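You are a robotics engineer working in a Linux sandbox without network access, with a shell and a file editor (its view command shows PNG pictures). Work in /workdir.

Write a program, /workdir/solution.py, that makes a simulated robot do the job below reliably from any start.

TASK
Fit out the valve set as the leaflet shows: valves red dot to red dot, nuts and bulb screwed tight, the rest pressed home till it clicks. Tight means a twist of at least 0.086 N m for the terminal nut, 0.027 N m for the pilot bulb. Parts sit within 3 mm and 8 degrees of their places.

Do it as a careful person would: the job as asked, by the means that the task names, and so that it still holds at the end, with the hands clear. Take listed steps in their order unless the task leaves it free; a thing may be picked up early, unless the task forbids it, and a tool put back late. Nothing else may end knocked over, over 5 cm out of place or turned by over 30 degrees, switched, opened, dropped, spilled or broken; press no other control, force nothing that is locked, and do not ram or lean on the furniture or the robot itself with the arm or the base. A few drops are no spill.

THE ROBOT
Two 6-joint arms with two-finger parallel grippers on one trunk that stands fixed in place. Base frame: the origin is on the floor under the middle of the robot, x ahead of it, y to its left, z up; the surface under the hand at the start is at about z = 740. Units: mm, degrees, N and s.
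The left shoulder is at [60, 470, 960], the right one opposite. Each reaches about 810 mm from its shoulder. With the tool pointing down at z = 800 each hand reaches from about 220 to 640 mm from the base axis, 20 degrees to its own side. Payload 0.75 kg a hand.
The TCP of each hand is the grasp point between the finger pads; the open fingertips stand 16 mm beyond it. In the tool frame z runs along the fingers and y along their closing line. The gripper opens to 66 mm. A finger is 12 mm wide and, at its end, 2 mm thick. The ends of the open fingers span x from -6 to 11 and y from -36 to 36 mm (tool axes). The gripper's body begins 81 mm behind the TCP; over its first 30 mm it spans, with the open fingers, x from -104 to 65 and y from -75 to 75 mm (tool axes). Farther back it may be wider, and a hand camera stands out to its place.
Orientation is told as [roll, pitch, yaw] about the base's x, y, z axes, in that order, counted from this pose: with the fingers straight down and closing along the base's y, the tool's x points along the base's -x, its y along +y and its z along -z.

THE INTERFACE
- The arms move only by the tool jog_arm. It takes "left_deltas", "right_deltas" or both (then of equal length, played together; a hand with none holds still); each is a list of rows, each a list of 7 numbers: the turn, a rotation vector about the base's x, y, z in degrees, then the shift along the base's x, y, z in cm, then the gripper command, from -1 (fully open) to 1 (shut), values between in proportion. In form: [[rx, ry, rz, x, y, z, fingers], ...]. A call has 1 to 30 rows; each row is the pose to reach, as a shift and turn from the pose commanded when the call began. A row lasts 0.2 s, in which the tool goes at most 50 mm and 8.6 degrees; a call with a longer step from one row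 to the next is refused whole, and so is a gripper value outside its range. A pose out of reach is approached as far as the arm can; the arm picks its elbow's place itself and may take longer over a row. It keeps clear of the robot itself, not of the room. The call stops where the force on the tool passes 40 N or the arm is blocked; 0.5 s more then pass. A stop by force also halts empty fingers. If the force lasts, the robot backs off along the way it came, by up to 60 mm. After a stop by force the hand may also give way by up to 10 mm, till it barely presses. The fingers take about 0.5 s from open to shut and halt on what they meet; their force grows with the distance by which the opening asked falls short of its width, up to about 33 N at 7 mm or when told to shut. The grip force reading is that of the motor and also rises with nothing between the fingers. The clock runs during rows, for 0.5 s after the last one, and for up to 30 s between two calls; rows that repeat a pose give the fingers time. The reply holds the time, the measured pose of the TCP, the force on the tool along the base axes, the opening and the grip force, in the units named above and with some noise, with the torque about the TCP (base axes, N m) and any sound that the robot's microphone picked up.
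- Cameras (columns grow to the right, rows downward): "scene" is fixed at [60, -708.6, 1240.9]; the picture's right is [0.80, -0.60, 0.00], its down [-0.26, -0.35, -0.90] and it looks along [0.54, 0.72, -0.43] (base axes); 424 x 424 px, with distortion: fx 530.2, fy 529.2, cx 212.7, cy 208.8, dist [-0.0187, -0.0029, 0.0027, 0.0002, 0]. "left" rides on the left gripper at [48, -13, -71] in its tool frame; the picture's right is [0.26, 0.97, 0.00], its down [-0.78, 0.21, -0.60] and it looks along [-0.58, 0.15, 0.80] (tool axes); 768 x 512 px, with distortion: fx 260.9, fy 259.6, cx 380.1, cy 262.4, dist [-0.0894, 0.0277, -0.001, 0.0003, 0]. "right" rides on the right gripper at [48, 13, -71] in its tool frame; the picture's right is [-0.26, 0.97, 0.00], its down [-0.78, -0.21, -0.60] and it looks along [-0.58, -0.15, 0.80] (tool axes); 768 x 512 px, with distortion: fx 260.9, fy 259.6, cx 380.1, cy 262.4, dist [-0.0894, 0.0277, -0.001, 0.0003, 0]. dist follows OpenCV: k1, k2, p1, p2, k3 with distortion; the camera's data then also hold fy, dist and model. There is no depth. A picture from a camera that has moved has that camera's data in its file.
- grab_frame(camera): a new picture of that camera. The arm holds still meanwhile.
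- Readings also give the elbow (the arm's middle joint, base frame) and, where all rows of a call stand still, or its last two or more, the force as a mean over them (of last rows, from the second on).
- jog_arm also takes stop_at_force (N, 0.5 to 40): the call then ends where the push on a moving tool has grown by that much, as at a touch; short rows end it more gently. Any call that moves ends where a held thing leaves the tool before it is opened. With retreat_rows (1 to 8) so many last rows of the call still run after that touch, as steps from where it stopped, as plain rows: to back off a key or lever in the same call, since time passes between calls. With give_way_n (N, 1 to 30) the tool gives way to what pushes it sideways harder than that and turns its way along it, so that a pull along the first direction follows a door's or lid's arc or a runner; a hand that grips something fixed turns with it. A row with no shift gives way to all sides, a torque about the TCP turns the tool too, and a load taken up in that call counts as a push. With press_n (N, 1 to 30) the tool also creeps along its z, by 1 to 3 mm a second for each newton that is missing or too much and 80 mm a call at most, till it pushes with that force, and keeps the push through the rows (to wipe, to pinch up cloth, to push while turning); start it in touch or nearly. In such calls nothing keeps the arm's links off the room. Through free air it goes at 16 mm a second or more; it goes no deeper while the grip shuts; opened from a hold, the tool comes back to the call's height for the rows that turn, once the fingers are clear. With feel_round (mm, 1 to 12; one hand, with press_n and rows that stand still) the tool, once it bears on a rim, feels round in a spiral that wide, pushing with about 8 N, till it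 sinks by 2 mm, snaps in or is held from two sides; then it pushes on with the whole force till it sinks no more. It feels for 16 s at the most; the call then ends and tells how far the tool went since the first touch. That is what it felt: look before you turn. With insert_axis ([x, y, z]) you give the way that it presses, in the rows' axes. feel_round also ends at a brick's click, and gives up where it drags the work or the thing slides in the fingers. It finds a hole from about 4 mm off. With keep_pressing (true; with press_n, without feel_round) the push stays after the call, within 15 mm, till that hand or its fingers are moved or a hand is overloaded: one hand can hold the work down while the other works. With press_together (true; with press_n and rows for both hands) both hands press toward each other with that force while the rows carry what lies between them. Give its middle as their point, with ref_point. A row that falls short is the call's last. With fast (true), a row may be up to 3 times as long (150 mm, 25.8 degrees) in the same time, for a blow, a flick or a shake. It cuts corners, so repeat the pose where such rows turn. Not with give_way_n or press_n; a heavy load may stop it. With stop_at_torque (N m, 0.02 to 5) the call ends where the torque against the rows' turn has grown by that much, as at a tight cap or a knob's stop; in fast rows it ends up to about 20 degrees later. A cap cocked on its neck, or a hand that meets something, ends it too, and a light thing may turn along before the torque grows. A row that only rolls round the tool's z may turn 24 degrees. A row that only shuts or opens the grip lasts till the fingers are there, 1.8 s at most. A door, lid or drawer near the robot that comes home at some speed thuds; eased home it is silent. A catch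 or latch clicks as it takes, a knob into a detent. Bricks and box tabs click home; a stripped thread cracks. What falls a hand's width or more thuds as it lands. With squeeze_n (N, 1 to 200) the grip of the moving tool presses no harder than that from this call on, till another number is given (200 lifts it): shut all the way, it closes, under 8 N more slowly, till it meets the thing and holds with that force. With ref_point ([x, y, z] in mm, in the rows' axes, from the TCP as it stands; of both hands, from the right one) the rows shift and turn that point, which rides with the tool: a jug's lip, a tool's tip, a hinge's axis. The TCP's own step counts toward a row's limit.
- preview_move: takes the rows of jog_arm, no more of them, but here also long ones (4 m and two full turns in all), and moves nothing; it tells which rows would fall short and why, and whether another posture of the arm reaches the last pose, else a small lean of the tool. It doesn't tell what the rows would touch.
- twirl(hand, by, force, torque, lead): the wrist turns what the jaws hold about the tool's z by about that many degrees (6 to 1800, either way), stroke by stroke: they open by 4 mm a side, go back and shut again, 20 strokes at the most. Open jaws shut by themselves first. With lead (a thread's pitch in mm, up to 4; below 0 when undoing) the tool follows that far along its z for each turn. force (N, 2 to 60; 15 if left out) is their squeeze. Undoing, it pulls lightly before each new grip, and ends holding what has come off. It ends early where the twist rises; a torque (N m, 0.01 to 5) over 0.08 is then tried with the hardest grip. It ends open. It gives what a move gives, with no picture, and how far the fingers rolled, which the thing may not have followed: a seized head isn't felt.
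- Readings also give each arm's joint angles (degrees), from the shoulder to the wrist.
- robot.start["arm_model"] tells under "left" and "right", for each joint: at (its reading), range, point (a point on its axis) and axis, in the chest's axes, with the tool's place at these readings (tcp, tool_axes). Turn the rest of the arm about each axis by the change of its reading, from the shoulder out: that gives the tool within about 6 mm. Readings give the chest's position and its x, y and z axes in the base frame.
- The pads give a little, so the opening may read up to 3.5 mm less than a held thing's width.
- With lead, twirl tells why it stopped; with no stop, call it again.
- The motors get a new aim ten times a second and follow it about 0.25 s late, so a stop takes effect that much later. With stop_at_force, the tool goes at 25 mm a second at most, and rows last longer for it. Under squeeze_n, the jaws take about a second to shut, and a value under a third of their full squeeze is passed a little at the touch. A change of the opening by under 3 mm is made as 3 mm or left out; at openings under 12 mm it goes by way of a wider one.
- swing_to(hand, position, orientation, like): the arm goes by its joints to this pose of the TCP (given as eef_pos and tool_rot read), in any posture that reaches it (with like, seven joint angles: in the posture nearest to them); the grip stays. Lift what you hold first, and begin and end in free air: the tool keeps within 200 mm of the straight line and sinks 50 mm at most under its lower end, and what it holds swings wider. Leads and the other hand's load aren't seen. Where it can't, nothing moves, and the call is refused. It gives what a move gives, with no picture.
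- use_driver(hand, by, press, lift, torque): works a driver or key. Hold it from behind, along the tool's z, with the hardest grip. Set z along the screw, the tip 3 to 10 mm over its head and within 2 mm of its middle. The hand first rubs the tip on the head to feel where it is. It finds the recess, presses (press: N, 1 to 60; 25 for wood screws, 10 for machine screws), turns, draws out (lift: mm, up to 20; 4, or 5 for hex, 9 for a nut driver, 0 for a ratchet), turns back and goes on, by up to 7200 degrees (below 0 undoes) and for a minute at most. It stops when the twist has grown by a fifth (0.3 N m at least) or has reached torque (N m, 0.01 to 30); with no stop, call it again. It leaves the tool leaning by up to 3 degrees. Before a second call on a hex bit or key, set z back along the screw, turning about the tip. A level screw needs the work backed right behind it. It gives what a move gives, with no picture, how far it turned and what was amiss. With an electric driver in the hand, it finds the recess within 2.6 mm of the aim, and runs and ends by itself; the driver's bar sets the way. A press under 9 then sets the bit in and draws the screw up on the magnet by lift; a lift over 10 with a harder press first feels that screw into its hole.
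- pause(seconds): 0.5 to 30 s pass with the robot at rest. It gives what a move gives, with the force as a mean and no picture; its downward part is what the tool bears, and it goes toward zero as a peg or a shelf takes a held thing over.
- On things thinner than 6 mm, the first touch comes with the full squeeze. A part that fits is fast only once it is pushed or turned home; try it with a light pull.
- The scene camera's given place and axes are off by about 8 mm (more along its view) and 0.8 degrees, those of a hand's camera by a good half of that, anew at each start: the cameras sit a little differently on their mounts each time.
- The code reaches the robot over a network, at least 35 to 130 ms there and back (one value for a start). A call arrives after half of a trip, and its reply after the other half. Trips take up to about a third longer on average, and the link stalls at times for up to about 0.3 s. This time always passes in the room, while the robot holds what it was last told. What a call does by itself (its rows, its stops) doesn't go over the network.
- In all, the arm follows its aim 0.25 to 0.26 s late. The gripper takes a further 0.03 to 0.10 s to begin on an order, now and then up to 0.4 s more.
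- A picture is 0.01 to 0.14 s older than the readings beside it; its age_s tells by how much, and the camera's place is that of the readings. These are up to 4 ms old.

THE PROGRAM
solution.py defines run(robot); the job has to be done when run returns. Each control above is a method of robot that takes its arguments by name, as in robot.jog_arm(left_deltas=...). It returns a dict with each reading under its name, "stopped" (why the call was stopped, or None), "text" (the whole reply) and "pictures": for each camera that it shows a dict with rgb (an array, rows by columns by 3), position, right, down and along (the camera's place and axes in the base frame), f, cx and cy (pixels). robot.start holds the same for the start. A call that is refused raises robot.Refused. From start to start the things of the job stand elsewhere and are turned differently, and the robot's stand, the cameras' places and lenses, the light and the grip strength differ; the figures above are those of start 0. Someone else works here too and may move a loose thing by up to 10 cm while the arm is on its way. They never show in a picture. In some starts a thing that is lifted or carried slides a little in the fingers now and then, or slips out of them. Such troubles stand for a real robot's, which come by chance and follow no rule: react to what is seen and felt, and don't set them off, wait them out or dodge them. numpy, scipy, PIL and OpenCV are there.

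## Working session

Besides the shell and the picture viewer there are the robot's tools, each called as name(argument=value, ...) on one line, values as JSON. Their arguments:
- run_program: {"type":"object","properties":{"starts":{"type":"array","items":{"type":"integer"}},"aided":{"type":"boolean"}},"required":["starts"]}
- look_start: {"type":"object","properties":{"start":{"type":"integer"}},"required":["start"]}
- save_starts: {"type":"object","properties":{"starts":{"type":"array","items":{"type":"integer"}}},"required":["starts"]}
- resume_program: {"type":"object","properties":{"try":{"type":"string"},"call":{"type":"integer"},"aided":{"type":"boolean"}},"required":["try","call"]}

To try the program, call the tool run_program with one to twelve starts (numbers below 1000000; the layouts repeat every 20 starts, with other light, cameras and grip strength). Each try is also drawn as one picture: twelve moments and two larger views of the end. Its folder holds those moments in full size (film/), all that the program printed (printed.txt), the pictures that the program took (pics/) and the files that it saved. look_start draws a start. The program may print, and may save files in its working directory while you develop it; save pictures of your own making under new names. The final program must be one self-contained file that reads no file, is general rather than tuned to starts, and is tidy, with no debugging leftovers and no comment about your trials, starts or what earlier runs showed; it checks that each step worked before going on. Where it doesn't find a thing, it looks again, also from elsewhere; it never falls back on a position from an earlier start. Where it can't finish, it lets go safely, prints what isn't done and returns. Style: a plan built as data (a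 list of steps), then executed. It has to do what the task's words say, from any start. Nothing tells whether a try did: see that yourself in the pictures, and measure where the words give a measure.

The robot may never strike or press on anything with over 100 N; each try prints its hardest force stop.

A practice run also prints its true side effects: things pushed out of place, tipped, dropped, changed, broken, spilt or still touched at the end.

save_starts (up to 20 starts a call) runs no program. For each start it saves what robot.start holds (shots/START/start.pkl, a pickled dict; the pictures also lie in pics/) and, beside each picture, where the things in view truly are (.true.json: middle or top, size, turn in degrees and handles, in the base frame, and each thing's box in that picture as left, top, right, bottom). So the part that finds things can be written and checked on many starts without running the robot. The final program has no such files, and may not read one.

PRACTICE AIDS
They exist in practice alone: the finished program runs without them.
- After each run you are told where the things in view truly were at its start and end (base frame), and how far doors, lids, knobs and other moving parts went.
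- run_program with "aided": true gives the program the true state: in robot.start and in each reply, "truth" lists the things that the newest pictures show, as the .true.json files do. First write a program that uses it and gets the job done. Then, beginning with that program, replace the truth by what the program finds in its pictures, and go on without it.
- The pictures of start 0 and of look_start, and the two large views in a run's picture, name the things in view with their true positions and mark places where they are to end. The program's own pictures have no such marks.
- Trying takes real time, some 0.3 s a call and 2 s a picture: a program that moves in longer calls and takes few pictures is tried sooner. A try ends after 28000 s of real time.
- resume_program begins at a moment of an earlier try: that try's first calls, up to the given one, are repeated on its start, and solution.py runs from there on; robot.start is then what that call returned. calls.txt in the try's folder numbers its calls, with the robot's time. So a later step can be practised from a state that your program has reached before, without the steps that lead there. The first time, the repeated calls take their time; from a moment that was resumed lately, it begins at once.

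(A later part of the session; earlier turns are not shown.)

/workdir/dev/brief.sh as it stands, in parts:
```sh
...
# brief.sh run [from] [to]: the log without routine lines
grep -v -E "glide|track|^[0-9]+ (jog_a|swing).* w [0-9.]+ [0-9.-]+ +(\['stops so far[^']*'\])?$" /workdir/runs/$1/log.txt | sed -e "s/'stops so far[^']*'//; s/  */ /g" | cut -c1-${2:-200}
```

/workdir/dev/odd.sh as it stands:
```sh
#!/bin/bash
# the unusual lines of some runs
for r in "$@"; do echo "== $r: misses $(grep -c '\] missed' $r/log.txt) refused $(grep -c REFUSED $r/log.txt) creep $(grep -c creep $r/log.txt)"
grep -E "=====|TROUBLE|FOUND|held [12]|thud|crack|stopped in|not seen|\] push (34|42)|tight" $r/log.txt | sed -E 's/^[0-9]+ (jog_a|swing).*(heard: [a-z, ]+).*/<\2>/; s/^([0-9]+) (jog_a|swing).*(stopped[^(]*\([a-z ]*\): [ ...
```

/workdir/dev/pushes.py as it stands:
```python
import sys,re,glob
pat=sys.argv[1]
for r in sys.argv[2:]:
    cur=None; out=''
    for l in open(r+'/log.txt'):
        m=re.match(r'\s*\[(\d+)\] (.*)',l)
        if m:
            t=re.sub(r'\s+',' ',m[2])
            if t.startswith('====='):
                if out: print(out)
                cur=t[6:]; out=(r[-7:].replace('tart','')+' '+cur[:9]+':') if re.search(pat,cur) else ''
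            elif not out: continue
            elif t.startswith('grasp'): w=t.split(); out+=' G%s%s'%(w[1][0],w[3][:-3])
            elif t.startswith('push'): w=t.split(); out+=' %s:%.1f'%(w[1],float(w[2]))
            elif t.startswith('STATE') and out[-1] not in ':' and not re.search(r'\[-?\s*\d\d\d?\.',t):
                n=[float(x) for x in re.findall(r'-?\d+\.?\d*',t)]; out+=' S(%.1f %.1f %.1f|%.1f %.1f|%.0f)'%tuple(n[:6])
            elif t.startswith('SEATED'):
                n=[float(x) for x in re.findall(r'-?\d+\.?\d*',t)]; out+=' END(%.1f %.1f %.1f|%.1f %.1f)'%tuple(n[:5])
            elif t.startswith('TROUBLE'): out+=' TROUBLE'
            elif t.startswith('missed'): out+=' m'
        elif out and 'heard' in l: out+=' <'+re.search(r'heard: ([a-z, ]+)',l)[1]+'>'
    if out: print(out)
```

run_program(starts=[304,305,307,308,310,312,313,316])

```text
start 304: the program ran to its end; ended at 363 s after 322 calls; force stops 0; side effects: none; picture: runs/018_start304/film.png
truly, at the start (base frame, mm): valve set case middle [483.0, -5.0, 777.0], turned -97.0 degrees; copper strap middle [559.0, -269.0, 760.0], turned -78.0 degrees; silvered valve middle [527.0, 233.0, 791.0], turned -74.0 degrees; silvered valve middle [650.0, 269.0, 791.0], turned -74.0 degrees; silvered valve middle [466.0, 215.0, 791.0], turned -74.0 degrees; blue valve middle [589.0, 251.0, 791.0], turned -74.0 degrees; red coil middle [614.0, 318.0, 787.0], turned -74.0 degrees; green coil middle [470.0, 277.0, 787.0], turned -74.0 degrees; yellow coil middle [542.0, 298.0, 787.0], turned -74.0 degrees; plug-in condenser middle [620.0, -315.0, 773.0], turned -78.0 degrees; resistor cartridge middle [608.0, -259.0, 754.0], turned -78.0 degrees; tuning wheel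 middle [670.0, -241.0, 758.0], turned -78.0 degrees; tuning wheel middle [682.0, -300.0, 758.0], turned -78.0 degrees; small knob middle [519.0, -273.0, 756.0], turned -78.0 degrees; small knob middle [532.0, -332.0, 756.0], turned -78.0 degrees; terminal nut middle [479.0, -281.0, 753.0], turned -78.0 degrees
truly, at the end (base frame, mm): valve set case middle [483.0, -5.0, 777.0], turned -97.0 degrees; copper strap middle [559.0, -269.0, 760.0], turned -78.0 degrees; silvered valve middle [547.0, 24.0, 837.0], turned -98.0 degrees; silvered valve middle [556.0, 96.0, 837.0], turned -98.0 degrees; silvered valve middle [539.0, -47.0, 837.0], turned -97.0 degrees; blue valve middle [530.0, -120.0, 837.0], turned -97.0 degrees; red coil middle [499.0, 114.0, 832.0], turned -97.0 degrees; green coil middle [493.0, 69.0, 832.0], turned -97.0 degrees; yellow coil middle [488.0, 23.0, 832.0], turned -96.0 degrees; plug-in condenser middle [620.0, -315.0, 773.0], turned -78.0 degrees; resistor cartridge middle [608.0, -259.0, 754.0], turned -78.0 degrees; tuning wheel middle [439.0, 117.0, 804.0], turned -22.0 degrees; tuning wheel middle [432.0, 59.0, 804.0], turned -37.0 degrees; small knob middle [519.0, -273.0, 756.0], turned -78.0 degrees; small knob middle [532.0, -332.0, 756.0], turned -78.0 degrees; terminal nut middle [479.0, -282.0, 753.0], turned -78.0 degrees
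cpu 25 calls 321

start 305: the program ran to its end; ended at 398 s after 339 calls; force stops 0; side effects: none; picture: runs/018_start305/film.png
truly, at the start (base frame, mm): valve set case middle [501.0, 2.0, 777.0], turned -90.0 degrees; copper strap middle [574.0, -264.0, 760.0], turned -92.0 degrees; silvered valve middle [464.0, 279.0, 791.0], turned -111.0 degrees; silvered valve middle [584.0, 234.0, 791.0], turned -111.0 degrees; silvered valve middle [404.0, 302.0, 791.0], turned -111.0 degrees; blue valve middle [524.0, 257.0, 791.0], turned -111.0 degrees; red coil middle [585.0, 296.0, 787.0], turned -111.0 degrees; green coil middle [445.0, 349.0, 787.0], turned -111.0 degrees; yellow coil middle [515.0, 322.0, 787.0], turned -111.0 degrees; plug-in condenser middle [622.0, -324.0, 773.0], turned -92.0 degrees; resistor cartridge middle [623.0, -266.0, 754.0], turned -92.0 degrees; tuning wheel middle [688.0, -264.0, 758.0], turned -92.0 degrees; tuning wheel middle [686.0, -324.0, 758.0], turned -92.0 degrees; small knob middle [534.0, -259.0, 756.0], turned -92.0 degrees; small knob middle [532.0, -319.0, 756.0], turned -92.0 degrees; terminal nut middle [493.0, -258.0, 753.0], turned -92.0 degrees
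truly, at the end (base frame, mm): valve set case middle [501.0, 2.0, 777.0], turned -90.0 degrees; copper strap middle [574.0, -264.0, 760.0], turned -92.0 degrees; silvered valve middle [561.0, 39.0, 837.0], turned -90.0 degrees; silvered valve middle [561.0, 111.0, 837.0], turned -90.0 degrees; silvered valve middle [562.0, -33.0, 837.0], turned -90.0 degrees; blue valve middle [560.0, -104.0, 838.0], turned -90.0 degrees; red coil middle [502.0, 122.0, 832.0], turned -89.0 degrees; green coil middle [502.0, 76.0, 832.0], turned -90.0 degrees; yellow coil middle [502.0, 30.0, 832.0], turned -89.0 degrees; plug-in condenser middle [622.0, -324.0, 773.0], turned -92.0 degrees; resistor cartridge middle [623.0, -266.0, 754.0], turned -92.0 degrees; tuning wheel middle [442.0, 117.0, 804.0], turned -15.0 degrees; tuning wheel middle [442.0, 59.0, 804.0], turned -44.0 degrees; small knob middle [534.0, -259.0, 756.0], turned -92.0 degrees; small knob middle [532.0, -319.0, 756.0], turned -92.0 degrees; terminal nut middle [493.0, -258.0, 753.0], turned -92.0 degrees
cpu 23 calls 338

start 307: the program ran to its end; ended at 466 s after 411 calls; force stops 0; side effects: none; picture: runs/018_start307/film.png
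truly, at the start (base frame, mm): valve set case middle [562.0, 6.0, 777.0], turned -89.0 degrees; copper strap middle [523.0, -273.0, 760.0], turned -75.0 degrees; silvered valve middle [541.0, 248.0, 791.0], turned -66.0 degrees; silvered valve middle [658.0, 301.0, 791.0], turned -66.0 degrees; silvered valve middle [483.0, 222.0, 791.0], turned -66.0 degrees; blue valve middle [599.0, 275.0, 791.0], turned -66.0 degrees; red coil middle [615.0, 345.0, 787.0], turned -66.0 degrees; green coil middle [478.0, 284.0, 787.0], turned -66.0 degrees; yellow coil middle [546.0, 314.0, 787.0], turned -66.0 degrees; plug-in condenser middle [586.0, -316.0, 773.0], turned -75.0 degrees; resistor cartridge middle [571.0, -260.0, 754.0], turned -75.0 degrees; tuning wheel middle [632.0, -239.0, 758.0], turned -75.0 degrees; tuning wheel middle [647.0, -297.0, 758.0], turned -75.0 degrees; small knob middle [483.0, -279.0, 756.0], turned -75.0 degrees; small knob middle [499.0, -337.0, 756.0], turned -75.0 degrees; terminal nut middle [444.0, -290.0, 753.0], turned -75.0 degrees
truly, at the end (base frame, mm): valve set case middle [562.0, 6.0, 777.0], turned -89.0 degrees; copper strap middle [523.0, -273.0, 760.0], turned -75.0 degrees; silvered valve middle [622.0, 44.0, 837.0], turned -88.0 degrees; silvered valve middle [621.0, 116.0, 838.0], turned -90.0 degrees; silvered valve middle [624.0, -29.0, 837.0], turned -89.0 degrees; blue valve middle [626.0, -101.0, 837.0], turned -88.0 degrees; red coil middle [562.0, 126.0, 832.0], turned -87.0 degrees; green coil middle [563.0, 80.0, 832.0], turned -88.0 degrees; yellow coil middle [564.0, 34.0, 832.0], turned -88.0 degrees; plug-in condenser middle [586.0, -316.0, 773.0], turned -75.0 degrees; resistor cartridge middle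 [571.0, -260.0, 754.0], turned -75.0 degrees; tuning wheel middle [502.0, 120.0, 804.0], turned -14.0 degrees; tuning wheel middle [503.0, 62.0, 804.0], turned -59.0 degrees; small knob middle [483.0, -279.0, 756.0], turned -75.0 degrees; small knob middle [499.0, -337.0, 756.0], turned -75.0 degrees; terminal nut middle [444.0, -290.0, 753.0], turned -75.0 degrees
cpu 28 calls 411

start 308: the program ran to its end; ended at 430 s after 362 calls; force stops 0; side effects: none; picture: runs/018_start308/film.png
truly, at the start (base frame, mm): valve set case middle [543.0, 4.0, 777.0], turned -94.0 degrees; copper strap middle [494.0, -222.0, 760.0], turned -92.0 degrees; silvered valve middle [536.0, 265.0, 791.0], turned -91.0 degrees; silvered valve middle [664.0, 264.0, 791.0], turned -91.0 degrees; silvered valve middle [472.0, 266.0, 791.0], turned -91.0 degrees; blue valve middle [600.0, 265.0, 791.0], turned -91.0 degrees; red coil middle [643.0, 322.0, 787.0], turned -91.0 degrees; green coil middle [493.0, 324.0, 787.0], turned -91.0 degrees; yellow coil middle [568.0, 323.0, 787.0], turned -91.0 degrees; plug-in condenser middle [541.0, -282.0, 773.0], turned -92.0 degrees; resistor cartridge middle [543.0, -224.0, 754.0], turned -92.0 degrees; tuning wheel middle [608.0, -223.0, 758.0], turned -92.0 degrees; tuning wheel middle [605.0, -283.0, 758.0], turned -92.0 degrees; small knob middle [454.0, -217.0, 756.0], turned -92.0 degrees; small knob middle [451.0, -277.0, 756.0], turned -92.0 degrees; terminal nut middle [413.0, -215.0, 753.0], turned -92.0 degrees
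truly, at the end (base frame, mm): valve set case middle [543.0, 4.0, 777.0], turned -94.0 degrees; copper strap middle [494.0, -222.0, 760.0], turned -92.0 degrees; silvered valve middle [606.0, 37.0, 837.0], turned -94.0 degrees; silvered valve middle [610.0, 109.0, 837.0], turned -93.0 degrees; silvered valve middle [600.0, -37.0, 837.0], turned -93.0 degrees; blue valve middle [597.0, -109.0, 837.0], turned -93.0 degrees; red coil middle [552.0, 124.0, 832.0], turned -95.0 degrees; green coil middle [549.0, 78.0, 832.0], turned -95.0 degrees; yellow coil middle [546.0, 32.0, 832.0], turned -92.0 degrees; plug-in condenser middle [541.0, -282.0, 773.0], turned -92.0 degrees; resistor cartridge middle [543.0, -224.0, 754.0], turned -92.0 degrees; tuning wheel middle [492.0, 122.0, 804.0], turned -34.0 degrees; tuning wheel middle [488.0, 64.0, 804.0], turned -124.0 degrees; small knob middle [454.0, -217.0, 756.0], turned -92.0 degrees; small knob middle [451.0, -277.0, 756.0], turned -92.0 degrees; terminal nut middle [413.0, -215.0, 753.0], turned -92.0 degrees
cpu 28 calls 361

start 310: the program ran to its end; ended at 411 s after 350 calls; force stops 0; side effects: none; picture: runs/018_start310/film.png
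truly, at the start (base frame, mm): valve set case middle [533.0, -1.0, 777.0], turned -79.0 degrees; copper strap middle [479.0, -254.0, 760.0], turned -110.0 degrees; silvered valve middle [458.0, 261.0, 791.0], turned -90.0 degrees; silvered valve middle [586.0, 260.0, 791.0], turned -90.0 degrees; silvered valve middle [394.0, 261.0, 791.0], turned -90.0 degrees; blue valve middle [522.0, 261.0, 791.0], turned -90.0 degrees; red coil middle [565.0, 318.0, 787.0], turned -90.0 degrees; green coil middle [415.0, 319.0, 787.0], turned -90.0 degrees; yellow coil middle [490.0, 319.0, 787.0], turned -90.0 degrees; plug-in condenser middle [507.0, -326.0, 773.0], turned -110.0 degrees; resistor cartridge middle [526.0, -271.0, 754.0], turned -110.0 degrees; tuning wheel middle [588.0, -289.0, 758.0], turned -110.0 degrees; tuning wheel middle [568.0, -345.0, 758.0], turned -110.0 degrees; small knob middle [443.0, -237.0, 756.0], turned -110.0 degrees; small knob middle [423.0, -294.0, 756.0], turned -110.0 degrees; terminal nut middle [404.0, -223.0, 753.0], turned -110.0 degrees
truly, at the end (base frame, mm): valve set case middle [533.0, -1.0, 777.0], turned -79.0 degrees; copper strap middle [479.0, -254.0, 760.0], turned -110.0 degrees; silvered valve middle [586.0, 47.0, 837.0], turned -79.0 degrees; silvered valve middle [571.0, 117.0, 837.0], turned -78.0 degrees; silvered valve middle [599.0, -25.0, 837.0], turned -78.0 degrees; blue valve middle [614.0, -96.0, 837.0], turned -78.0 degrees; red coil middle [511.0, 117.0, 832.0], turned -78.0 degrees; green coil middle [520.0, 72.0, 832.0], turned 103.0 degrees; yellow coil middle [529.0, 27.0, 832.0], turned -78.0 degrees; plug-in condenser middle [507.0, -326.0, 773.0], turned -110.0 degrees; resistor cartridge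 middle [526.0, -271.0, 754.0], turned -110.0 degrees; tuning wheel middle [453.0, 100.0, 804.0], turned -19.0 degrees; tuning wheel middle [464.0, 43.0, 804.0], turned -33.0 degrees; small knob middle [443.0, -237.0, 756.0], turned -110.0 degrees; small knob middle [423.0, -294.0, 756.0], turned -110.0 degrees; terminal nut middle [404.0, -223.0, 753.0], turned -110.0 degrees
cpu 26 calls 348

start 312: the program ran to its end; ended at 470 s after 403 calls; force stops 0; side effects: none; picture: runs/018_start312/film.png
truly, at the start (base frame, mm): valve set case middle [557.0, 2.0, 777.0], turned -92.0 degrees; copper strap middle [471.0, -245.0, 760.0], turned -86.0 degrees; silvered valve middle [457.0, 229.0, 791.0], turned -78.0 degrees; silvered valve middle [582.0, 256.0, 791.0], turned -78.0 degrees; silvered valve middle [395.0, 215.0, 791.0], turned -78.0 degrees; blue valve middle [520.0, 242.0, 791.0], turned -78.0 degrees; red coil middle [549.0, 308.0, 787.0], turned -78.0 degrees; green coil middle [403.0, 276.0, 787.0], turned -78.0 degrees; yellow coil middle [476.0, 292.0, 787.0], turned -78.0 degrees; plug-in condenser middle [524.0, -300.0, 773.0], turned -86.0 degrees; resistor cartridge middle [520.0, -242.0, 754.0], turned -86.0 degrees; tuning wheel middle [584.0, -234.0, 758.0], turned -86.0 degrees; tuning wheel middle [588.0, -293.0, 758.0], turned -86.0 degrees; small knob middle [431.0, -244.0, 756.0], turned -86.0 degrees; small knob middle [435.0, -303.0, 756.0], turned -86.0 degrees; terminal nut middle [390.0, -246.0, 753.0], turned -86.0 degrees
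truly, at the end (base frame, mm): valve set case middle [557.0, 2.0, 777.0], turned -92.0 degrees; copper strap middle [471.0, -245.0, 760.0], turned -86.0 degrees; silvered valve middle [619.0, 37.0, 837.0], turned -91.0 degrees; silvered valve middle [621.0, 109.0, 837.0], turned -92.0 degrees; silvered valve middle [617.0, -36.0, 837.0], turned -91.0 degrees; blue valve middle [615.0, -108.0, 837.0], turned -91.0 degrees; red coil middle [563.0, 122.0, 832.0], turned -91.0 degrees; green coil middle [561.0, 76.0, 832.0], turned 90.0 degrees; yellow coil middle [560.0, 30.0, 832.0], turned -92.0 degrees; plug-in condenser middle [525.0, -300.0, 773.0], turned -86.0 degrees; resistor cartridge middle [520.0, -242.0, 754.0], turned -86.0 degrees; tuning wheel middle [502.0, 119.0, 804.0], turned -32.0 degrees; tuning wheel middle [501.0, 61.0, 804.0], turned -136.0 degrees; small knob middle [431.0, -244.0, 756.0], turned -86.0 degrees; small knob middle [435.0, -303.0, 756.0], turned -86.0 degrees; terminal nut middle [390.0, -246.0, 753.0], turned -86.0 degrees
green coil: the green coil has left the fingers
   at call 114
green coil: the green coil does not stand as it did
   at call 122
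cpu 30 calls 401

start 313: the program ran to its end; ended at 390 s after 337 calls; force stops 0; side effects: none; picture: runs/018_start313/film.png
truly, at the start (base frame, mm): valve set case middle [524.0, 8.0, 777.0], turned -87.0 degrees; copper strap middle [447.0, -240.0, 760.0], turned -99.0 degrees; silvered valve middle [399.0, 235.0, 791.0], turned -91.0 degrees; silvered valve middle [527.0, 233.0, 791.0], turned -91.0 degrees; silvered valve middle [335.0, 235.0, 791.0], turned -91.0 degrees; blue valve middle [463.0, 234.0, 791.0], turned -91.0 degrees; red coil middle [506.0, 292.0, 787.0], turned -91.0 degrees; green coil middle [356.0, 293.0, 787.0], turned -91.0 degrees; yellow coil middle [431.0, 292.0, 787.0], turned -91.0 degrees; plug-in condenser middle [488.0, -305.0, 773.0], turned -99.0 degrees; resistor cartridge middle [496.0, -248.0, 754.0], turned -99.0 degrees; tuning wheel middle [560.0, -253.0, 758.0], turned -99.0 degrees; tuning wheel middle [551.0, -313.0, 758.0], turned -99.0 degrees; small knob middle [408.0, -230.0, 756.0], turned -99.0 degrees; small knob middle [399.0, -290.0, 756.0], turned -99.0 degrees; terminal nut middle [368.0, -224.0, 753.0], turned -99.0 degrees
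truly, at the end (base frame, mm): valve set case middle [524.0, 8.0, 777.0], turned -87.0 degrees; copper strap middle [447.0, -240.0, 760.0], turned -99.0 degrees; silvered valve middle [581.0, 49.0, 837.0], turned -87.0 degrees; silvered valve middle [578.0, 120.0, 837.0], turned -87.0 degrees; silvered valve middle [586.0, -24.0, 837.0], turned -87.0 degrees; blue valve middle [591.0, -97.0, 837.0], turned -86.0 degrees; red coil middle [519.0, 128.0, 832.0], turned -86.0 degrees; green coil middle [522.0, 82.0, 832.0], turned -88.0 degrees; yellow coil middle [524.0, 36.0, 832.0], turned 91.0 degrees; plug-in condenser middle [488.0, -305.0, 773.0], turned -99.0 degrees; resistor cartridge middle [496.0, -248.0, 754.0], turned -99.0 degrees; tuning wheel middle [459.0, 120.0, 804.0], turned -12.0 degrees; tuning wheel middle [463.0, 62.0, 804.0], turned -27.0 degrees; small knob middle [408.0, -230.0, 756.0], turned -99.0 degrees; small knob middle [399.0, -290.0, 756.0], turned -99.0 degrees; terminal nut middle [368.0, -224.0, 753.0], turned -99.0 degrees
cpu 24 calls 334

start 316: the program ran to its end; ended at 383 s after 333 calls; force stops 0; side effects: none; picture: runs/018_start316/film.png
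truly, at the start (base frame, mm): valve set case middle [506.0, -10.0, 777.0], turned -95.0 degrees; copper strap middle [525.0, -243.0, 760.0], turned -82.0 degrees; silvered valve middle [483.0, 224.0, 791.0], turned -92.0 degrees; silvered valve middle [611.0, 219.0, 791.0], turned -92.0 degrees; silvered valve middle [419.0, 226.0, 791.0], turned -92.0 degrees; blue valve middle [547.0, 222.0, 791.0], turned -92.0 degrees; red coil middle [592.0, 278.0, 787.0], turned -92.0 degrees; green coil middle [442.0, 283.0, 787.0], turned -92.0 degrees; yellow coil middle [517.0, 281.0, 787.0], turned -92.0 degrees; plug-in condenser middle [582.0, -294.0, 773.0], turned -82.0 degrees; resistor cartridge middle [574.0, -236.0, 754.0], turned -82.0 degrees; tuning wheel middle [637.0, -224.0, 758.0], turned -82.0 degrees; tuning wheel middle [646.0, -283.0, 758.0], turned -82.0 degrees; small knob middle [485.0, -244.0, 756.0], turned -82.0 degrees; small knob middle [493.0, -304.0, 756.0], turned -82.0 degrees; terminal nut middle [444.0, -250.0, 753.0], turned -82.0 degrees
truly, at the end (base frame, mm): valve set case middle [506.0, -10.0, 777.0], turned -95.0 degrees; copper strap middle [525.0, -243.0, 760.0], turned -82.0 degrees; silvered valve middle [570.0, 21.0, 837.0], turned -95.0 degrees; silvered valve middle [575.0, 92.0, 837.0], turned -95.0 degrees; silvered valve middle [564.0, -52.0, 837.0], turned -96.0 degrees; blue valve middle [558.0, -124.0, 837.0], turned -96.0 degrees; red coil middle [519.0, 109.0, 832.0], turned -95.0 degrees; green coil middle [515.0, 63.0, 832.0], turned -94.0 degrees; yellow coil middle [511.0, 18.0, 832.0], turned -94.0 degrees; plug-in condenser middle [582.0, -294.0, 773.0], turned -82.0 degrees; resistor cartridge middle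 [574.0, -236.0, 754.0], turned -82.0 degrees; tuning wheel middle [459.0, 110.0, 804.0], turned -20.0 degrees; tuning wheel middle [454.0, 52.0, 804.0], turned -50.0 degrees; small knob middle [485.0, -244.0, 756.0], turned -82.0 degrees; small knob middle [493.0, -304.0, 756.0], turned -82.0 degrees; terminal nut middle [444.0, -250.0, 753.0], turned -82.0 degrees
third valve: the left arm refused a move: row 8 steps farther than a row can; nothing moved
   at call 188
cpu 23 calls 330
```

```bash
cd /workdir; python dev/pushes.py valve runs/018* | cut -c1-260; dev/odd.sh runs/018_start*; grep -h " grab " runs/018*/log.txt | head -3 | cut -c1-250
```

```text
304 third val: Gl48 10:7.9 14:6.3 18:5.5 22:4.7 26:4.1 <snap> 30:0.8 [0.28:2.0 END(-0.0 1.6 1.4|2.1 -0.8)
304 second va: Gl32 10:7.2 14:6.1 18:5.4 22:5.2 26:3.9 30:3.7 [0.88:2.6 <snap> END(0.1 1.5 1.4|3.1 -0.8)
304 blue valv: Gr12 10:7.5 14:5.2 18:4.2 22:3.7 <snap> 26:-0.1 [-0.1:-1.2 END(-0.4 2.2 0.7|1.8 1.3)
304 first val: Gl24 10:7.5 14:5.0 18:3.4 <snap> 22:0.4 [0.52:1.5 END(-0.1 -0.6 -1.0|-0.8 -0.8)
305 third val: Gl48 10:7.6 14:5.7 18:5.2 22:4.8 26:3.8 <snap> 30:0.6 [-0.74:1.0 END(0.2 2.0 1.4|2.3 -1.2)
305 second va: Gl32 10:7.0 14:6.2 18:5.9 22:4.9 26:3.9 30:-6.2 [-1.85:3.5 S(0.6 2.9 3.4|-3.8 -4.3|0) 12:3.6 18:3.2 24:3.1 <snap> 28:1.1 [-0.49:0.6 END(0.9 2.1 1.0|1.9 -1.6)
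305 blue valv: Gr20 10:7.7 14:6.5 18:6.0 22:5.2 26:4.2 30:2.5 <snap> [-3.72:2.9 END(-0.1 2.2 1.3|4.7 -2.1)
305 first val: Gl20 10:7.0 14:5.2 18:3.6 <snap> 22:0.1 [0.35:0.8 END(-0.3 -0.7 -0.4|-0.8 -0.5)
307 third val: Gr48 10:6.8 14:5.1 18:4.2 <snap> 22:0.5 [:0.5 END(0.0 2.3 0.6|1.6 0.2)
307 second va: Gl48 m 10:8.2 14:5.3 18:4.8 <snap> 22:0.9 [-1.63:-0.5 END(0.4 2.1 1.3|2.7 -0.7)
307 blue valv: Gr36 10:7.9 14:7.0 18:6.5 22:5.8 26:4.8 30:4.6 <snap> [-0.73:-2.6 END(-0.4 2.0 1.1|1.7 1.7)
307 first val: Gl32 m m m 10:6.4 14:5.5 18:4.8 22:4.1 26:2.9 30:1.2 [:1.0 S(1.3 3.6 0.9|-4.3 -2.2|0) 12:8.1 <snap> 18:0.2 [-1.97:1.9 END(0.5 1.9 0.8|1.0 -1.2)
308 third val: Gr40 10:7.8 14:6.3 18:5.8 22:5.0 26:4.5 <snap> 30:0.6 [-0.99:-2.1 END(-0.1 2.2 1.5|3.7 1.7)
308 second va: Gl48 10:8.7 14:7.2 18:6.3 22:5.5 26:4.8 <snap> 30:1.5 [-0.72:1.6 END(-0.1 1.4 1.4|2.0 -1.0)
308 blue valv: Gr28 10:7.7 14:6.3 18:6.1 22:4.6 26:3.1 <snap> 30:0.9 [-0.32:-2.3 END(-0.2 1.7 1.6|1.9 1.8)
308 first val: Gl32 10:7.7 14:5.6 18:4.5 <snap> 22:1.1 [-0.05:1.7 END(-0.3 -1.2 -0.8|-0.9 -0.7)
310 third val: Gr44 10:7.5 14:5.0 18:4.0 <snap> 22:0.9 [-0.04:-1.3 END(0.1 2.3 0.8|2.2 0.3)
310 second va: Gl48 10:8.1 14:7.0 18:5.6 22:5.3 26:4.3 <snap> 30:0.3 [0.19:2.6 END(0.1 1.3 -0.8|-1.2 -1.6)
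310 blue valv: Gr36 10:7.5 14:6.7 18:5.7 22:5.1 26:4.3 <snap> 30:0.5 [-0.72:-2.7 END(-0.2 2.0 1.5|2.6 1.6)
310 first val: Gl24 m 10:6.8 14:5.1 18:3.9 22:3.4 <snap> 26:-0.5 [:0.0 END(0.2 1.9 0.9|2.0 -1.1)
312 third val: Gr48 10:8.1 14:6.7 18:6.4 22:5.7 26:5.2 <snap> 30:1.8 [-1.23:-1.9 END(-0.2 2.4 1.4|3.3 1.1)
312 second va: Gl48 10:7.8 14:6.0 18:5.4 22:4.6 26:4.2 <snap> 30:0.8 [-0.78:1.2 END(0.5 2.6 0.3|1.6 -0.2)
312 blue valv: Gr32 10:7.8 14:6.3 18:5.1 22:4.0 <snap> 26:0.7 [-0.17:-2.0 END(-0.5 2.0 0.3|1.2 1.2)
312 first val: Gl32 10:7.8 14:5.3 18:4.0 22:3.2 <snap> 26:-1.1 [-0.04:1.6 END(0.3 1.2 1.2|1.4 -1.0)
313 third val: Gl52 10:7.5 14:6.0 18:4.6 22:3.9 26:3.5 <snap> 30:0.1 [-1.3:0.3 END(0.1 1.8 0.5|1.2 -0.5)
313 second va: Gl44 10:7.8 14:6.0 18:5.6 22:4.5 26:-1.1 <snap> 30:-3.8 [-1.83:1.1 END(-0.4 0.7 -1.2|0.4 -0.7)
313 blue valv: Gr28 10:7.7 14:6.3 18:5.3 22:4.2 26:3.9 <snap> 30:-0.1 [-0.22:-1.9 END(-0.5 1.9 1.1|1.5 1.3)
313 first val: Gl20 10:6.8 14:5.2 18:4.0 22:3.1 <snap> 26:-0.5 [-1.07:0.9 END(-0.5 -0.7 -0.1|0.5 -0.9)
316 third val: Gl52 TROUBLE 10:7.3 14:6.4 18:5.1 22:4.6 <snap> 26:0.9 [1.37:1.6 END(0.1 1.5 0.5|0.1 0.2)
316 second va: Gl48 10:9.0 14:7.7 18:7.4 22:6.5 26:5.9 30:3.5 <snap> [0.35:2.0 END(0.2 1.2 1.4|1.5 -0.8)
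316 blue valv: Gr16 10:7.5 14:4.8 18:3.7 <snap> 22:0.1 [:0.4 END(-0.1 1.8 0.3|0.7 -0.2)
316 first val: Gl28 10:7.3 14:6.0 18:5.2 22:4.5 26:3.4 <snap> 30:-3.1 [-1.82:-0.2 END(0.0 -0.8 -0.4|1.8 0.9)
== runs/018_start304: misses 1 refused 1 creep 9
  yellow coil: [125] held 1 depth -1.14 change [ 1.39 -0.13 2.35 0.67 -1.09 -0.7 ]
== runs/018_start305: misses 0 refused 1 creep 0
  second valve: [233] held 1 depth -1.51 change [-5.33 -0.1 -8.29 1.28 -7.03 -0.91]
== runs/018_start307: misses 7 refused 0 creep 4
  first valve: [394] held 2 depth -1.37 change [-1.64 -0.48 -0.89 2.74 -4.45 -1.8 ]
== runs/018_start308: misses 0 refused 1 creep 4
  red coil: [172] held 2 depth -0.41 change [ 5.55 -0.58 12.75 -0.51 -1.87 -0.83]
== runs/018_start310: misses 1 refused 2 creep 2
== runs/018_start312: misses 2 refused 2 creep 0
  green coil:114 <stopped in row 4 (left hand): the held thing left the tool>
  green coil: [114] TROUBLE the green coil has left the fingers
  green coil: [119] FOUND green coil rack [400.89 277.28 747.81] tilt 4.11 moved 11.66
  green coil: [122] TROUBLE the green coil does not stand as it did
  green coil: [126] FOUND green coil rack [411.38 273.78 747.32] tilt 8.41 moved 2.32
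== runs/018_start313: misses 0 refused 3 creep 0
== runs/018_start316: misses 1 refused 3 creep 1
  third valve: [188] TROUBLE the left arm refused a move: row 8 steps farther than a row can; nothing moved
2 grab ['stopped', 'text', 'taken', 'pictures'] taken
2 grab ['stopped', 'text', 'taken', 'pictures'] taken
2 grab ['stopped', 'text', 'taken', 'pictures'] taken
```

```bash
cd /workdir; grep -n -B14 -A6 "TROUBLE the green coil has left" runs/018_start312/log.txt | grep -v "\] track" | sed -e "s/'stops so far[^']*'//; s/  */ /g" | cut -c1-250; echo; grep -B8 -A3 "TROUBLE the left arm" runs/018_start316/log.txt | sed -e "s/'stops so far[^']*'//; s/  */ /g" | cut -c1-220; echo;  grep -B16 -A12 "held 2" runs/018_start308/log.txt | grep -v "\] track\|glide"| sed -e "s/'stops so far[^']*'//; s/  */ /g" | cut -c1-200
```

```text
230- [108] part green coil sup 0.49 n 181 score 19.76 [-0.33 0.05 0.06 0.21 0.26 -0.53]
231- [108] part green coil sup 0.50 n 180 score 20.09 [-0.47 0.13 0.15 0.41 0.39 -0.44]
232-109 jog_a l4 t122.2 [407.5, 272.9, 841.2] F [0.5, -1.0, 1.9] T [0.0, 0.04, 0.02] w 28.1 0.0 
233- [109] glide err [ 1.04 -2.15 0.55] rot [-0.12 0.05 -0.22] q [-42.79 14.47 124.83 55.49 33.73 -98.74] e [-0.07 0.36 -0.18 -0.54 0.09 0.81]
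235- [110] part green coil sup 0.45 n 211 score 17.62 [-0.37 0.24 0.16 -0.14 0.16 0.51]
236- [110] part green coil sup 0.45 n 210 score 18.03 [-0.32 -0.05 0.46 -0.31 0.2 0.41]
237-111 jog_a l4 t124.0 [408.1, 273.2, 824.8] F [0.8, -1.8, 2.9] T [0.04, 0.04, 0.02] w 28.1 0.0 
238- [111] glide err [ 1.04 -1.9 -0.3 ] rot [-0.17 -0.01 -0.4 ] q [ -42.72 17.15 125.15 59.36 32.2 -103.49] e [ 0.03 0.41 0.01 -0.06 -0.22 0.49]
239-112 jog_a l3 t125.2 [408.3, 274.2, 826.3] F [2.3, -3.3, -3.2] T [0.07, 0.0, -0.01] w 28.1 0.1 
240- [112] glide err [ 1.2 -0.89 1.16] rot [-0.08 -0.18 0.01] q [ -42.74 16.96 125.15 59.32 32.62 -103.71] e [ 0.05 1.5 0.01 -0.05 0.04 0.26]
241-113 jog_a l1 t126.1 [408.4, 273.3, 826.4] F [3.4, -3.5, -0.6] T [0.02, 0.01, -0.03] w 14.2 32.5 {'squeeze_n': 200.0} 
242- [113] closed 14.20
243-114 jog_a l4 t127.9 [408.6, 273.2, 854.8] F [-0.9, 0.0, 0.4] T [-0.01, -0.01, 0.02] w 0.0 25.2 stopped in row 4 (left hand): the held thing left the tool; the commanded pose is now the measured one ['stopped in row 4 (left hand): the held thing l
244: [114] TROUBLE the green coil has left the fingers
245-115 jog_a l2 t128.9 [408.6, 273.2, 854.9] F [0.2, 0.5, -0.4] T [0.02, -0.01, -0.04] w 0.0 25.5 
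246-116 jog_a l1 t129.8 [408.7, 273.2, 854.9] F [0.5, -0.6, 0.9] T [0.08, 0.02, 0.03] w 9.9 0.1 
247-117 jog_a l4 t131.2 [407.2, 273.9, 888.9] F [-0.1, 0.6, -3.8] T [-0.02, -0.06, -0.03] w 9.9 0.1 
248- [117] glide err [-1.42 0.13 -0.75] rot [ 0.11 0.35 -0.11] q [-42.8 7.67 122.5 45.93 39.87 -87.62] e [-0.04 1.5 0.98 -0.37 0.05 0.25]
249-118 swing l t133.0 [337.4, 277.0, 915.5] F [-0.4, -1.0, -3.1] T [0.03, -0.05, 0.05] w 9.9 0.0 

 [186] track rack sup 0.58 n 272 [ 0.29 -0.12 -0.13 -0.01 -0.11 -0.01]
 [186] part third valve sup 0.53 n 176 score 20.38 [ 0.35 0.19 -0.08 0.4 -0.41 0.08]
 [186] held 0 depth -0.19 change [ 0.13 -0.01 0.03 0.03 -0.55 -0.17]
187 jog_a l8 t208.6 [416.0, 214.0, 957.1] F [-1.1, -0.3, -2.9] T [0.04, 0.12, -0.01] w 38.5 32.9 
 [187] glide err [ -0.38 -11.56 10.58] rot [-3.1 -2.72 -1.55] q [-35.74 -3.12 130.96 -8.53 -0.34 9.37] e [ -0.48 1.26 1.35 98.55 -1.68 -98.98]
REFUSED swing_to it found no way there; nothing moved
188 jog_a l26 t209.5 [415.9, 212.9, 958.3] F [-1.3, -0.5, -3.3] T [-0.03, -0.02, 0.02] w 38.5 33.0 ["left hand out of reach, approached as far as the arm can: row 1 (row 1: the arm can't take that pose from this posture;
REFUSED jog_arm row 8 steps farther than a row can; nothing moved
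 [188] TROUBLE the left arm refused a move: row 8 steps farther than a row can; nothing moved
189 jog_a l8 t210.4 [416.6, 212.1, 959.2] F [-0.3, -0.2, -3.1] T [-0.02, -0.04, -0.02] w 38.5 33.4 ["left hand out of reach, approached as far as the arm can: row 1 (row 1: the arm can't take that pose from this posture;
190 swing l t213.0 [564.0, -44.4, 928.3] F [-7.7, 8.9, -1.3] T [-0.1, -0.04, -0.05] w 38.5 33.3 
191 jog_a l5 t214.6 [564.3, -45.3, 895.3] F [1.1, -1.1, 2.3] T [0.07, 0.07, 0.03] w 38.5 32.8 

 [166] part red coil sup 0.57 n 86 score 18.12 [ 0.08 -0.64 0.67 -0.11 0.2 0.37]
167 jog_a l4 t194.1 [643.4, 321.8, 837.4] F [0.0, -0.6, 2.5] T [0.03, 0.07, -0.02] w 28.1 0.1 
 [168] part red coil sup 0.58 n 117 score 21.61 [ 0.18 -0.07 0.41 -0.01 -0.07 -0.57]
169 jog_a l4 t195.8 [644.5, 320.5, 823.4] F [0.5, -0.7, 1.5] T [0.04, 0.06, 0.03] w 28.1 0.1 
170 jog_a l1 t196.8 [644.8, 320.1, 823.0] F [1.1, -1.0, 4.6] T [-0.03, 0.19, 0.06] w 14.0 33.1 {'squeeze_n': 200.0} 
 [170] closed 14.00
171 jog_a l4 t198.2 [643.6, 320.4, 851.1] F [0.1, -1.1, -3.6] T [0.03, -0.07, 0.06] w 14.0 32.9 
 [172] part red coil sup 0.33 n 82 score 3.57 [ 0.19 3.54 -0.55 3. 0.88 2.61]
 [172] part red coil sup 0.63 n 81 score 18.58 [ 0.52 0.88 -13.61 1.86 0.2 0.97]
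 [172] held 2 depth -0.41 change [ 5.55 -0.58 12.75 -0.51 -1.87 -0.83]
173 jog_a l8 t200.9 [641.8, 321.9, 957.3] F [0.4, 0.2, -1.8] T [-0.03, -0.05, 0.05] w 14.0 32.6 
174 swing l t202.1 [550.1, 118.2, 955.0] F [-7.9, 7.1, -1.7] T [-0.02, 0.0, -0.04] w 14.0 33.3 
175 jog_a l5 t203.8 [554.9, 124.2, 918.8] F [-1.1, 1.1, 0.1] T [0.02, 0.02, -0.05] w 14.0 32.8 
 [176] part red coil sup 0.59 n 81 score 18.97 [ 0.05 -0.2 0.12 -0.05 0.03 -0.22]
 [176] held 0 depth -0.59 change [ 0.06 -0.09 0.02 0.04 0.05 0.22]
177 jog_a l4 t205.6 [555.9, 123.5, 901.9] F [0.8, -0.3, 1.1] T [0.03, 0.07, -0.04] w 14.0 32.7 
 [178] part red coil sup 0.59 n 81 score 19.18 [ 0.11 0.23 -0.42 0.11 -0.22 0.8 ]
```

```bash
cd /workdir; python dev/ov.py 018_start312 109r 111r 119r 119 122r 122 crop=184,60,400,400 s=1.3 cols=3
```

```text
(no output)
```

View /workdir/v.png

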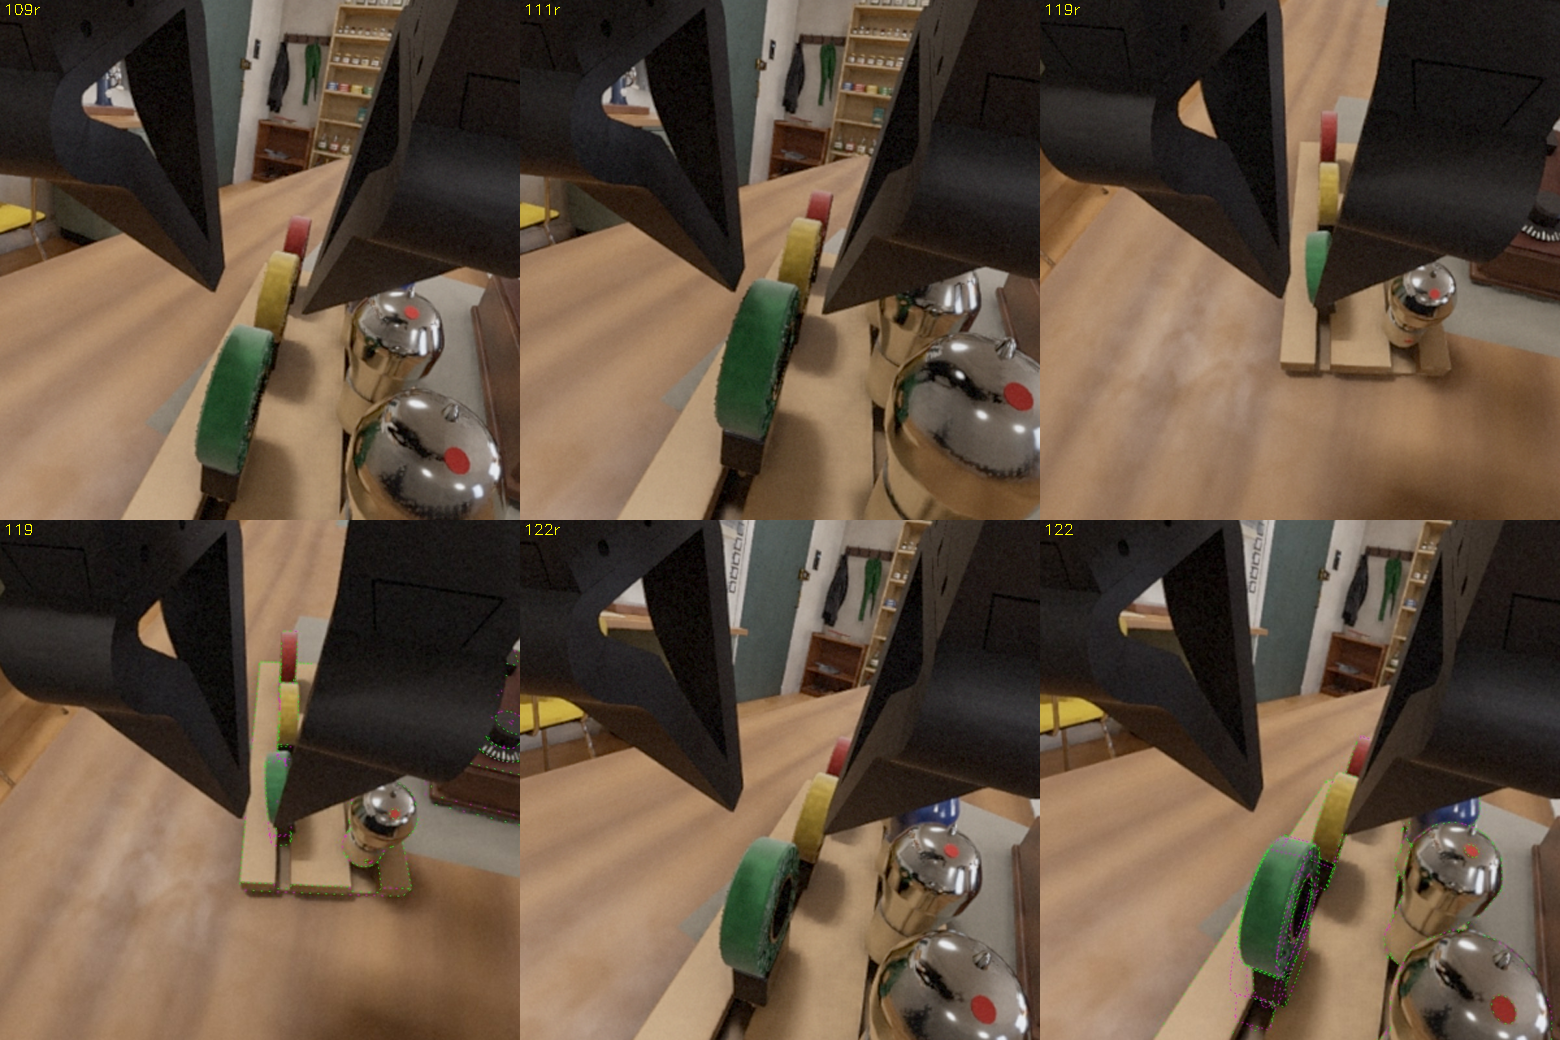

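```bash
cd /workdir; grep -h "out of reach, appr" runs/01[678]*/log.txt | sed -E 's/.*(left|right) hand out of reach/\1/' | cut -c1-420 | head -8; grep -c "out of reach, appr" runs/01[678]*/log.txt | tr '\n' ' ' | sed 's/runs\///g; s/\/log.txt//g'; echo; grep -h REFUSED runs/01[678]*/log.txt | sort | uniq -c; echo; for r in runs/01[678]*; do awk -v r=${r:5} '/=====/{p=$3" "$4} /\] closed/{n=0} /\] held/{n++; if($3!=0) print r,p,"look",n,$0} /left the tool/{print r,p,"LEFT",n}' $r/log.txt; done | sed -E 's/ +/ /g; s/depth [^ ]+ change//' | cut -c1-120
```

```text
left, approached as far as the arm can: row 6 (row 6: the arm can't take that pose from this posture; short by 6.0 mm and 0.0 degrees)"]
left, approached as far as the arm can: row 1 (row 1: the arm can't take that pose from this posture; short by 16.0 mm and 2.0 degrees)"]
left, approached as far as the arm can: row 1 (row 1: the arm can't take that pose from this posture; short by 33.0 mm and 3.0 degrees)"]
016_start200:0 016_start201:0 016_start203:1 016_start217:0 017_start304:0 017_start305:0 017_start306:0 017_start307:0 017_start308:0 017_start309:0 017_start310:0 017_start311:0 017_start312:0 017_start313:0 017_start315:0 017_start316:0 018_start304:0 018_start305:0 018_start307:0 018_start308:0 018_start310:0 018_start312:0 018_start313:0 018_start316:2 
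      1 REFUSED jog_arm row 8 steps farther than a row can; nothing moved
     31 REFUSED swing_to it found no way there; nothing moved

016_start217 right wheel look 2 [740] held 1  [ 1.6 -0.1 2.02 -0.26 2.8 0.2 ]
016_start217 blue valve look 2 [1011] held 2  [-0.83 0.61 -0.07 -4.59 0.04 1.16]
017_start304 second valve look 4 [833] held 2  [-4.71 -0.36 -6.01 3.12 -5.83 -1.99]
017_start305 second valve look 4 [829] held 2  [-1.78 -0.65 -0.66 4.38 -3.28 -2.68]
017_start305 second valve look 4 [897] held 2  [-4.7 -0.43 -7.99 3.14 -6.45 -1.11]
017_start307 blue valve look 4 [1098] held 2  [-2.17 0.78 -1. -4.79 -3.43 2.94]
017_start307 first valve look 4 [1185] held 2  [-2.26 -0.55 -1.27 3.56 -6.21 -3.46]
017_start308 third valve look 4 [875] held 1  [-5.49 -0.44 -7.05 1.88 -7.29 -0.81]
017_start309 right wheel look 2 [603] held 1  [ 3.17 -0.12 6.1 0.17 4.13 -0.08]
017_start309 green coil look 1 [664] held 1  [ 2.79 -0.47 9.5 -0.02 0.2 1.26]
017_start309 red coil look 1 [729] held 1  [ 0.94 -0.92 4.31 -1.08 -0.27 -0.13]
017_start309 red coil look 3 [735] held 1  [ 0.1 0.66 3.17 -0.65 0.02 -2.05]
017_start310 blue valve look 4 [956] held 2  [-2.02 0.74 -0.64 -4.93 -2.14 3.17]
017_start312 right knob look 2 [654] held 1  [ 1.07 0.15 2.54 -0.4 2.65 0.17]
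017_start312 left wheel look 1 [774] held 1  [-1.33 0.17 -4.12 -0.28 1.55 -0.18]
017_start313 red coil look 1 [842] held 1  [ 0.8 -0.83 5.38 -0.79 1.58 -1.23]
017_start313 red coil look 3 [848] held 1  [ 1.17 0.26 6.33 0.01 -7.65 -0.74]
017_start313 red coil look 4 [864] held 2  [ 1.36 -0.76 -4.22 1.3 1.43 3.42]
017_start313 red coil LEFT 0
017_start313 second valve look 4 [1035] held 2  [-3.34 -0.85 -1.87 4.62 -3.65 -3.63]
017_start313 second valve look 4 [1092] held 2  [ -4. -1.01 1.31 1.09 -21.82 0.49]
017_start316 pilot bulb look 1 [57] held 1  [-1.12 -0.36 4.03 -1.76 -1.12 -0.04]
017_start316 pilot bulb look 2 [59] held 1  [ 0.85 0.34 -3.77 0.17 -0.89 0.02]
017_start316 second valve look 4 [858] held 2  [-1.7 0.51 -3.67 -3.1 -4.42 2.56]
017_start316 blue valve look 2 [916] held 2  [-0.09 -0.81 -2.01 4.36 0.3 -0.71]
018_start304 yellow coil look 2 [125] held 1  [ 1.39 -0.13 2.35 0.67 -1.09 -0.7 ]
018_start305 second valve look 4 [233] held 1  [-5.33 -0.1 -8.29 1.28 -7.03 -0.91]
018_start307 first valve look 5 [394] held 2  [-1.64 -0.48 -0.89 2.74 -4.45 -1.8 ]
018_start308 red coil look 1 [172] held 2  [ 5.55 -0.58 12.75 -0.51 -1.87 -0.83]
018_start312 green coil LEFT 0
```

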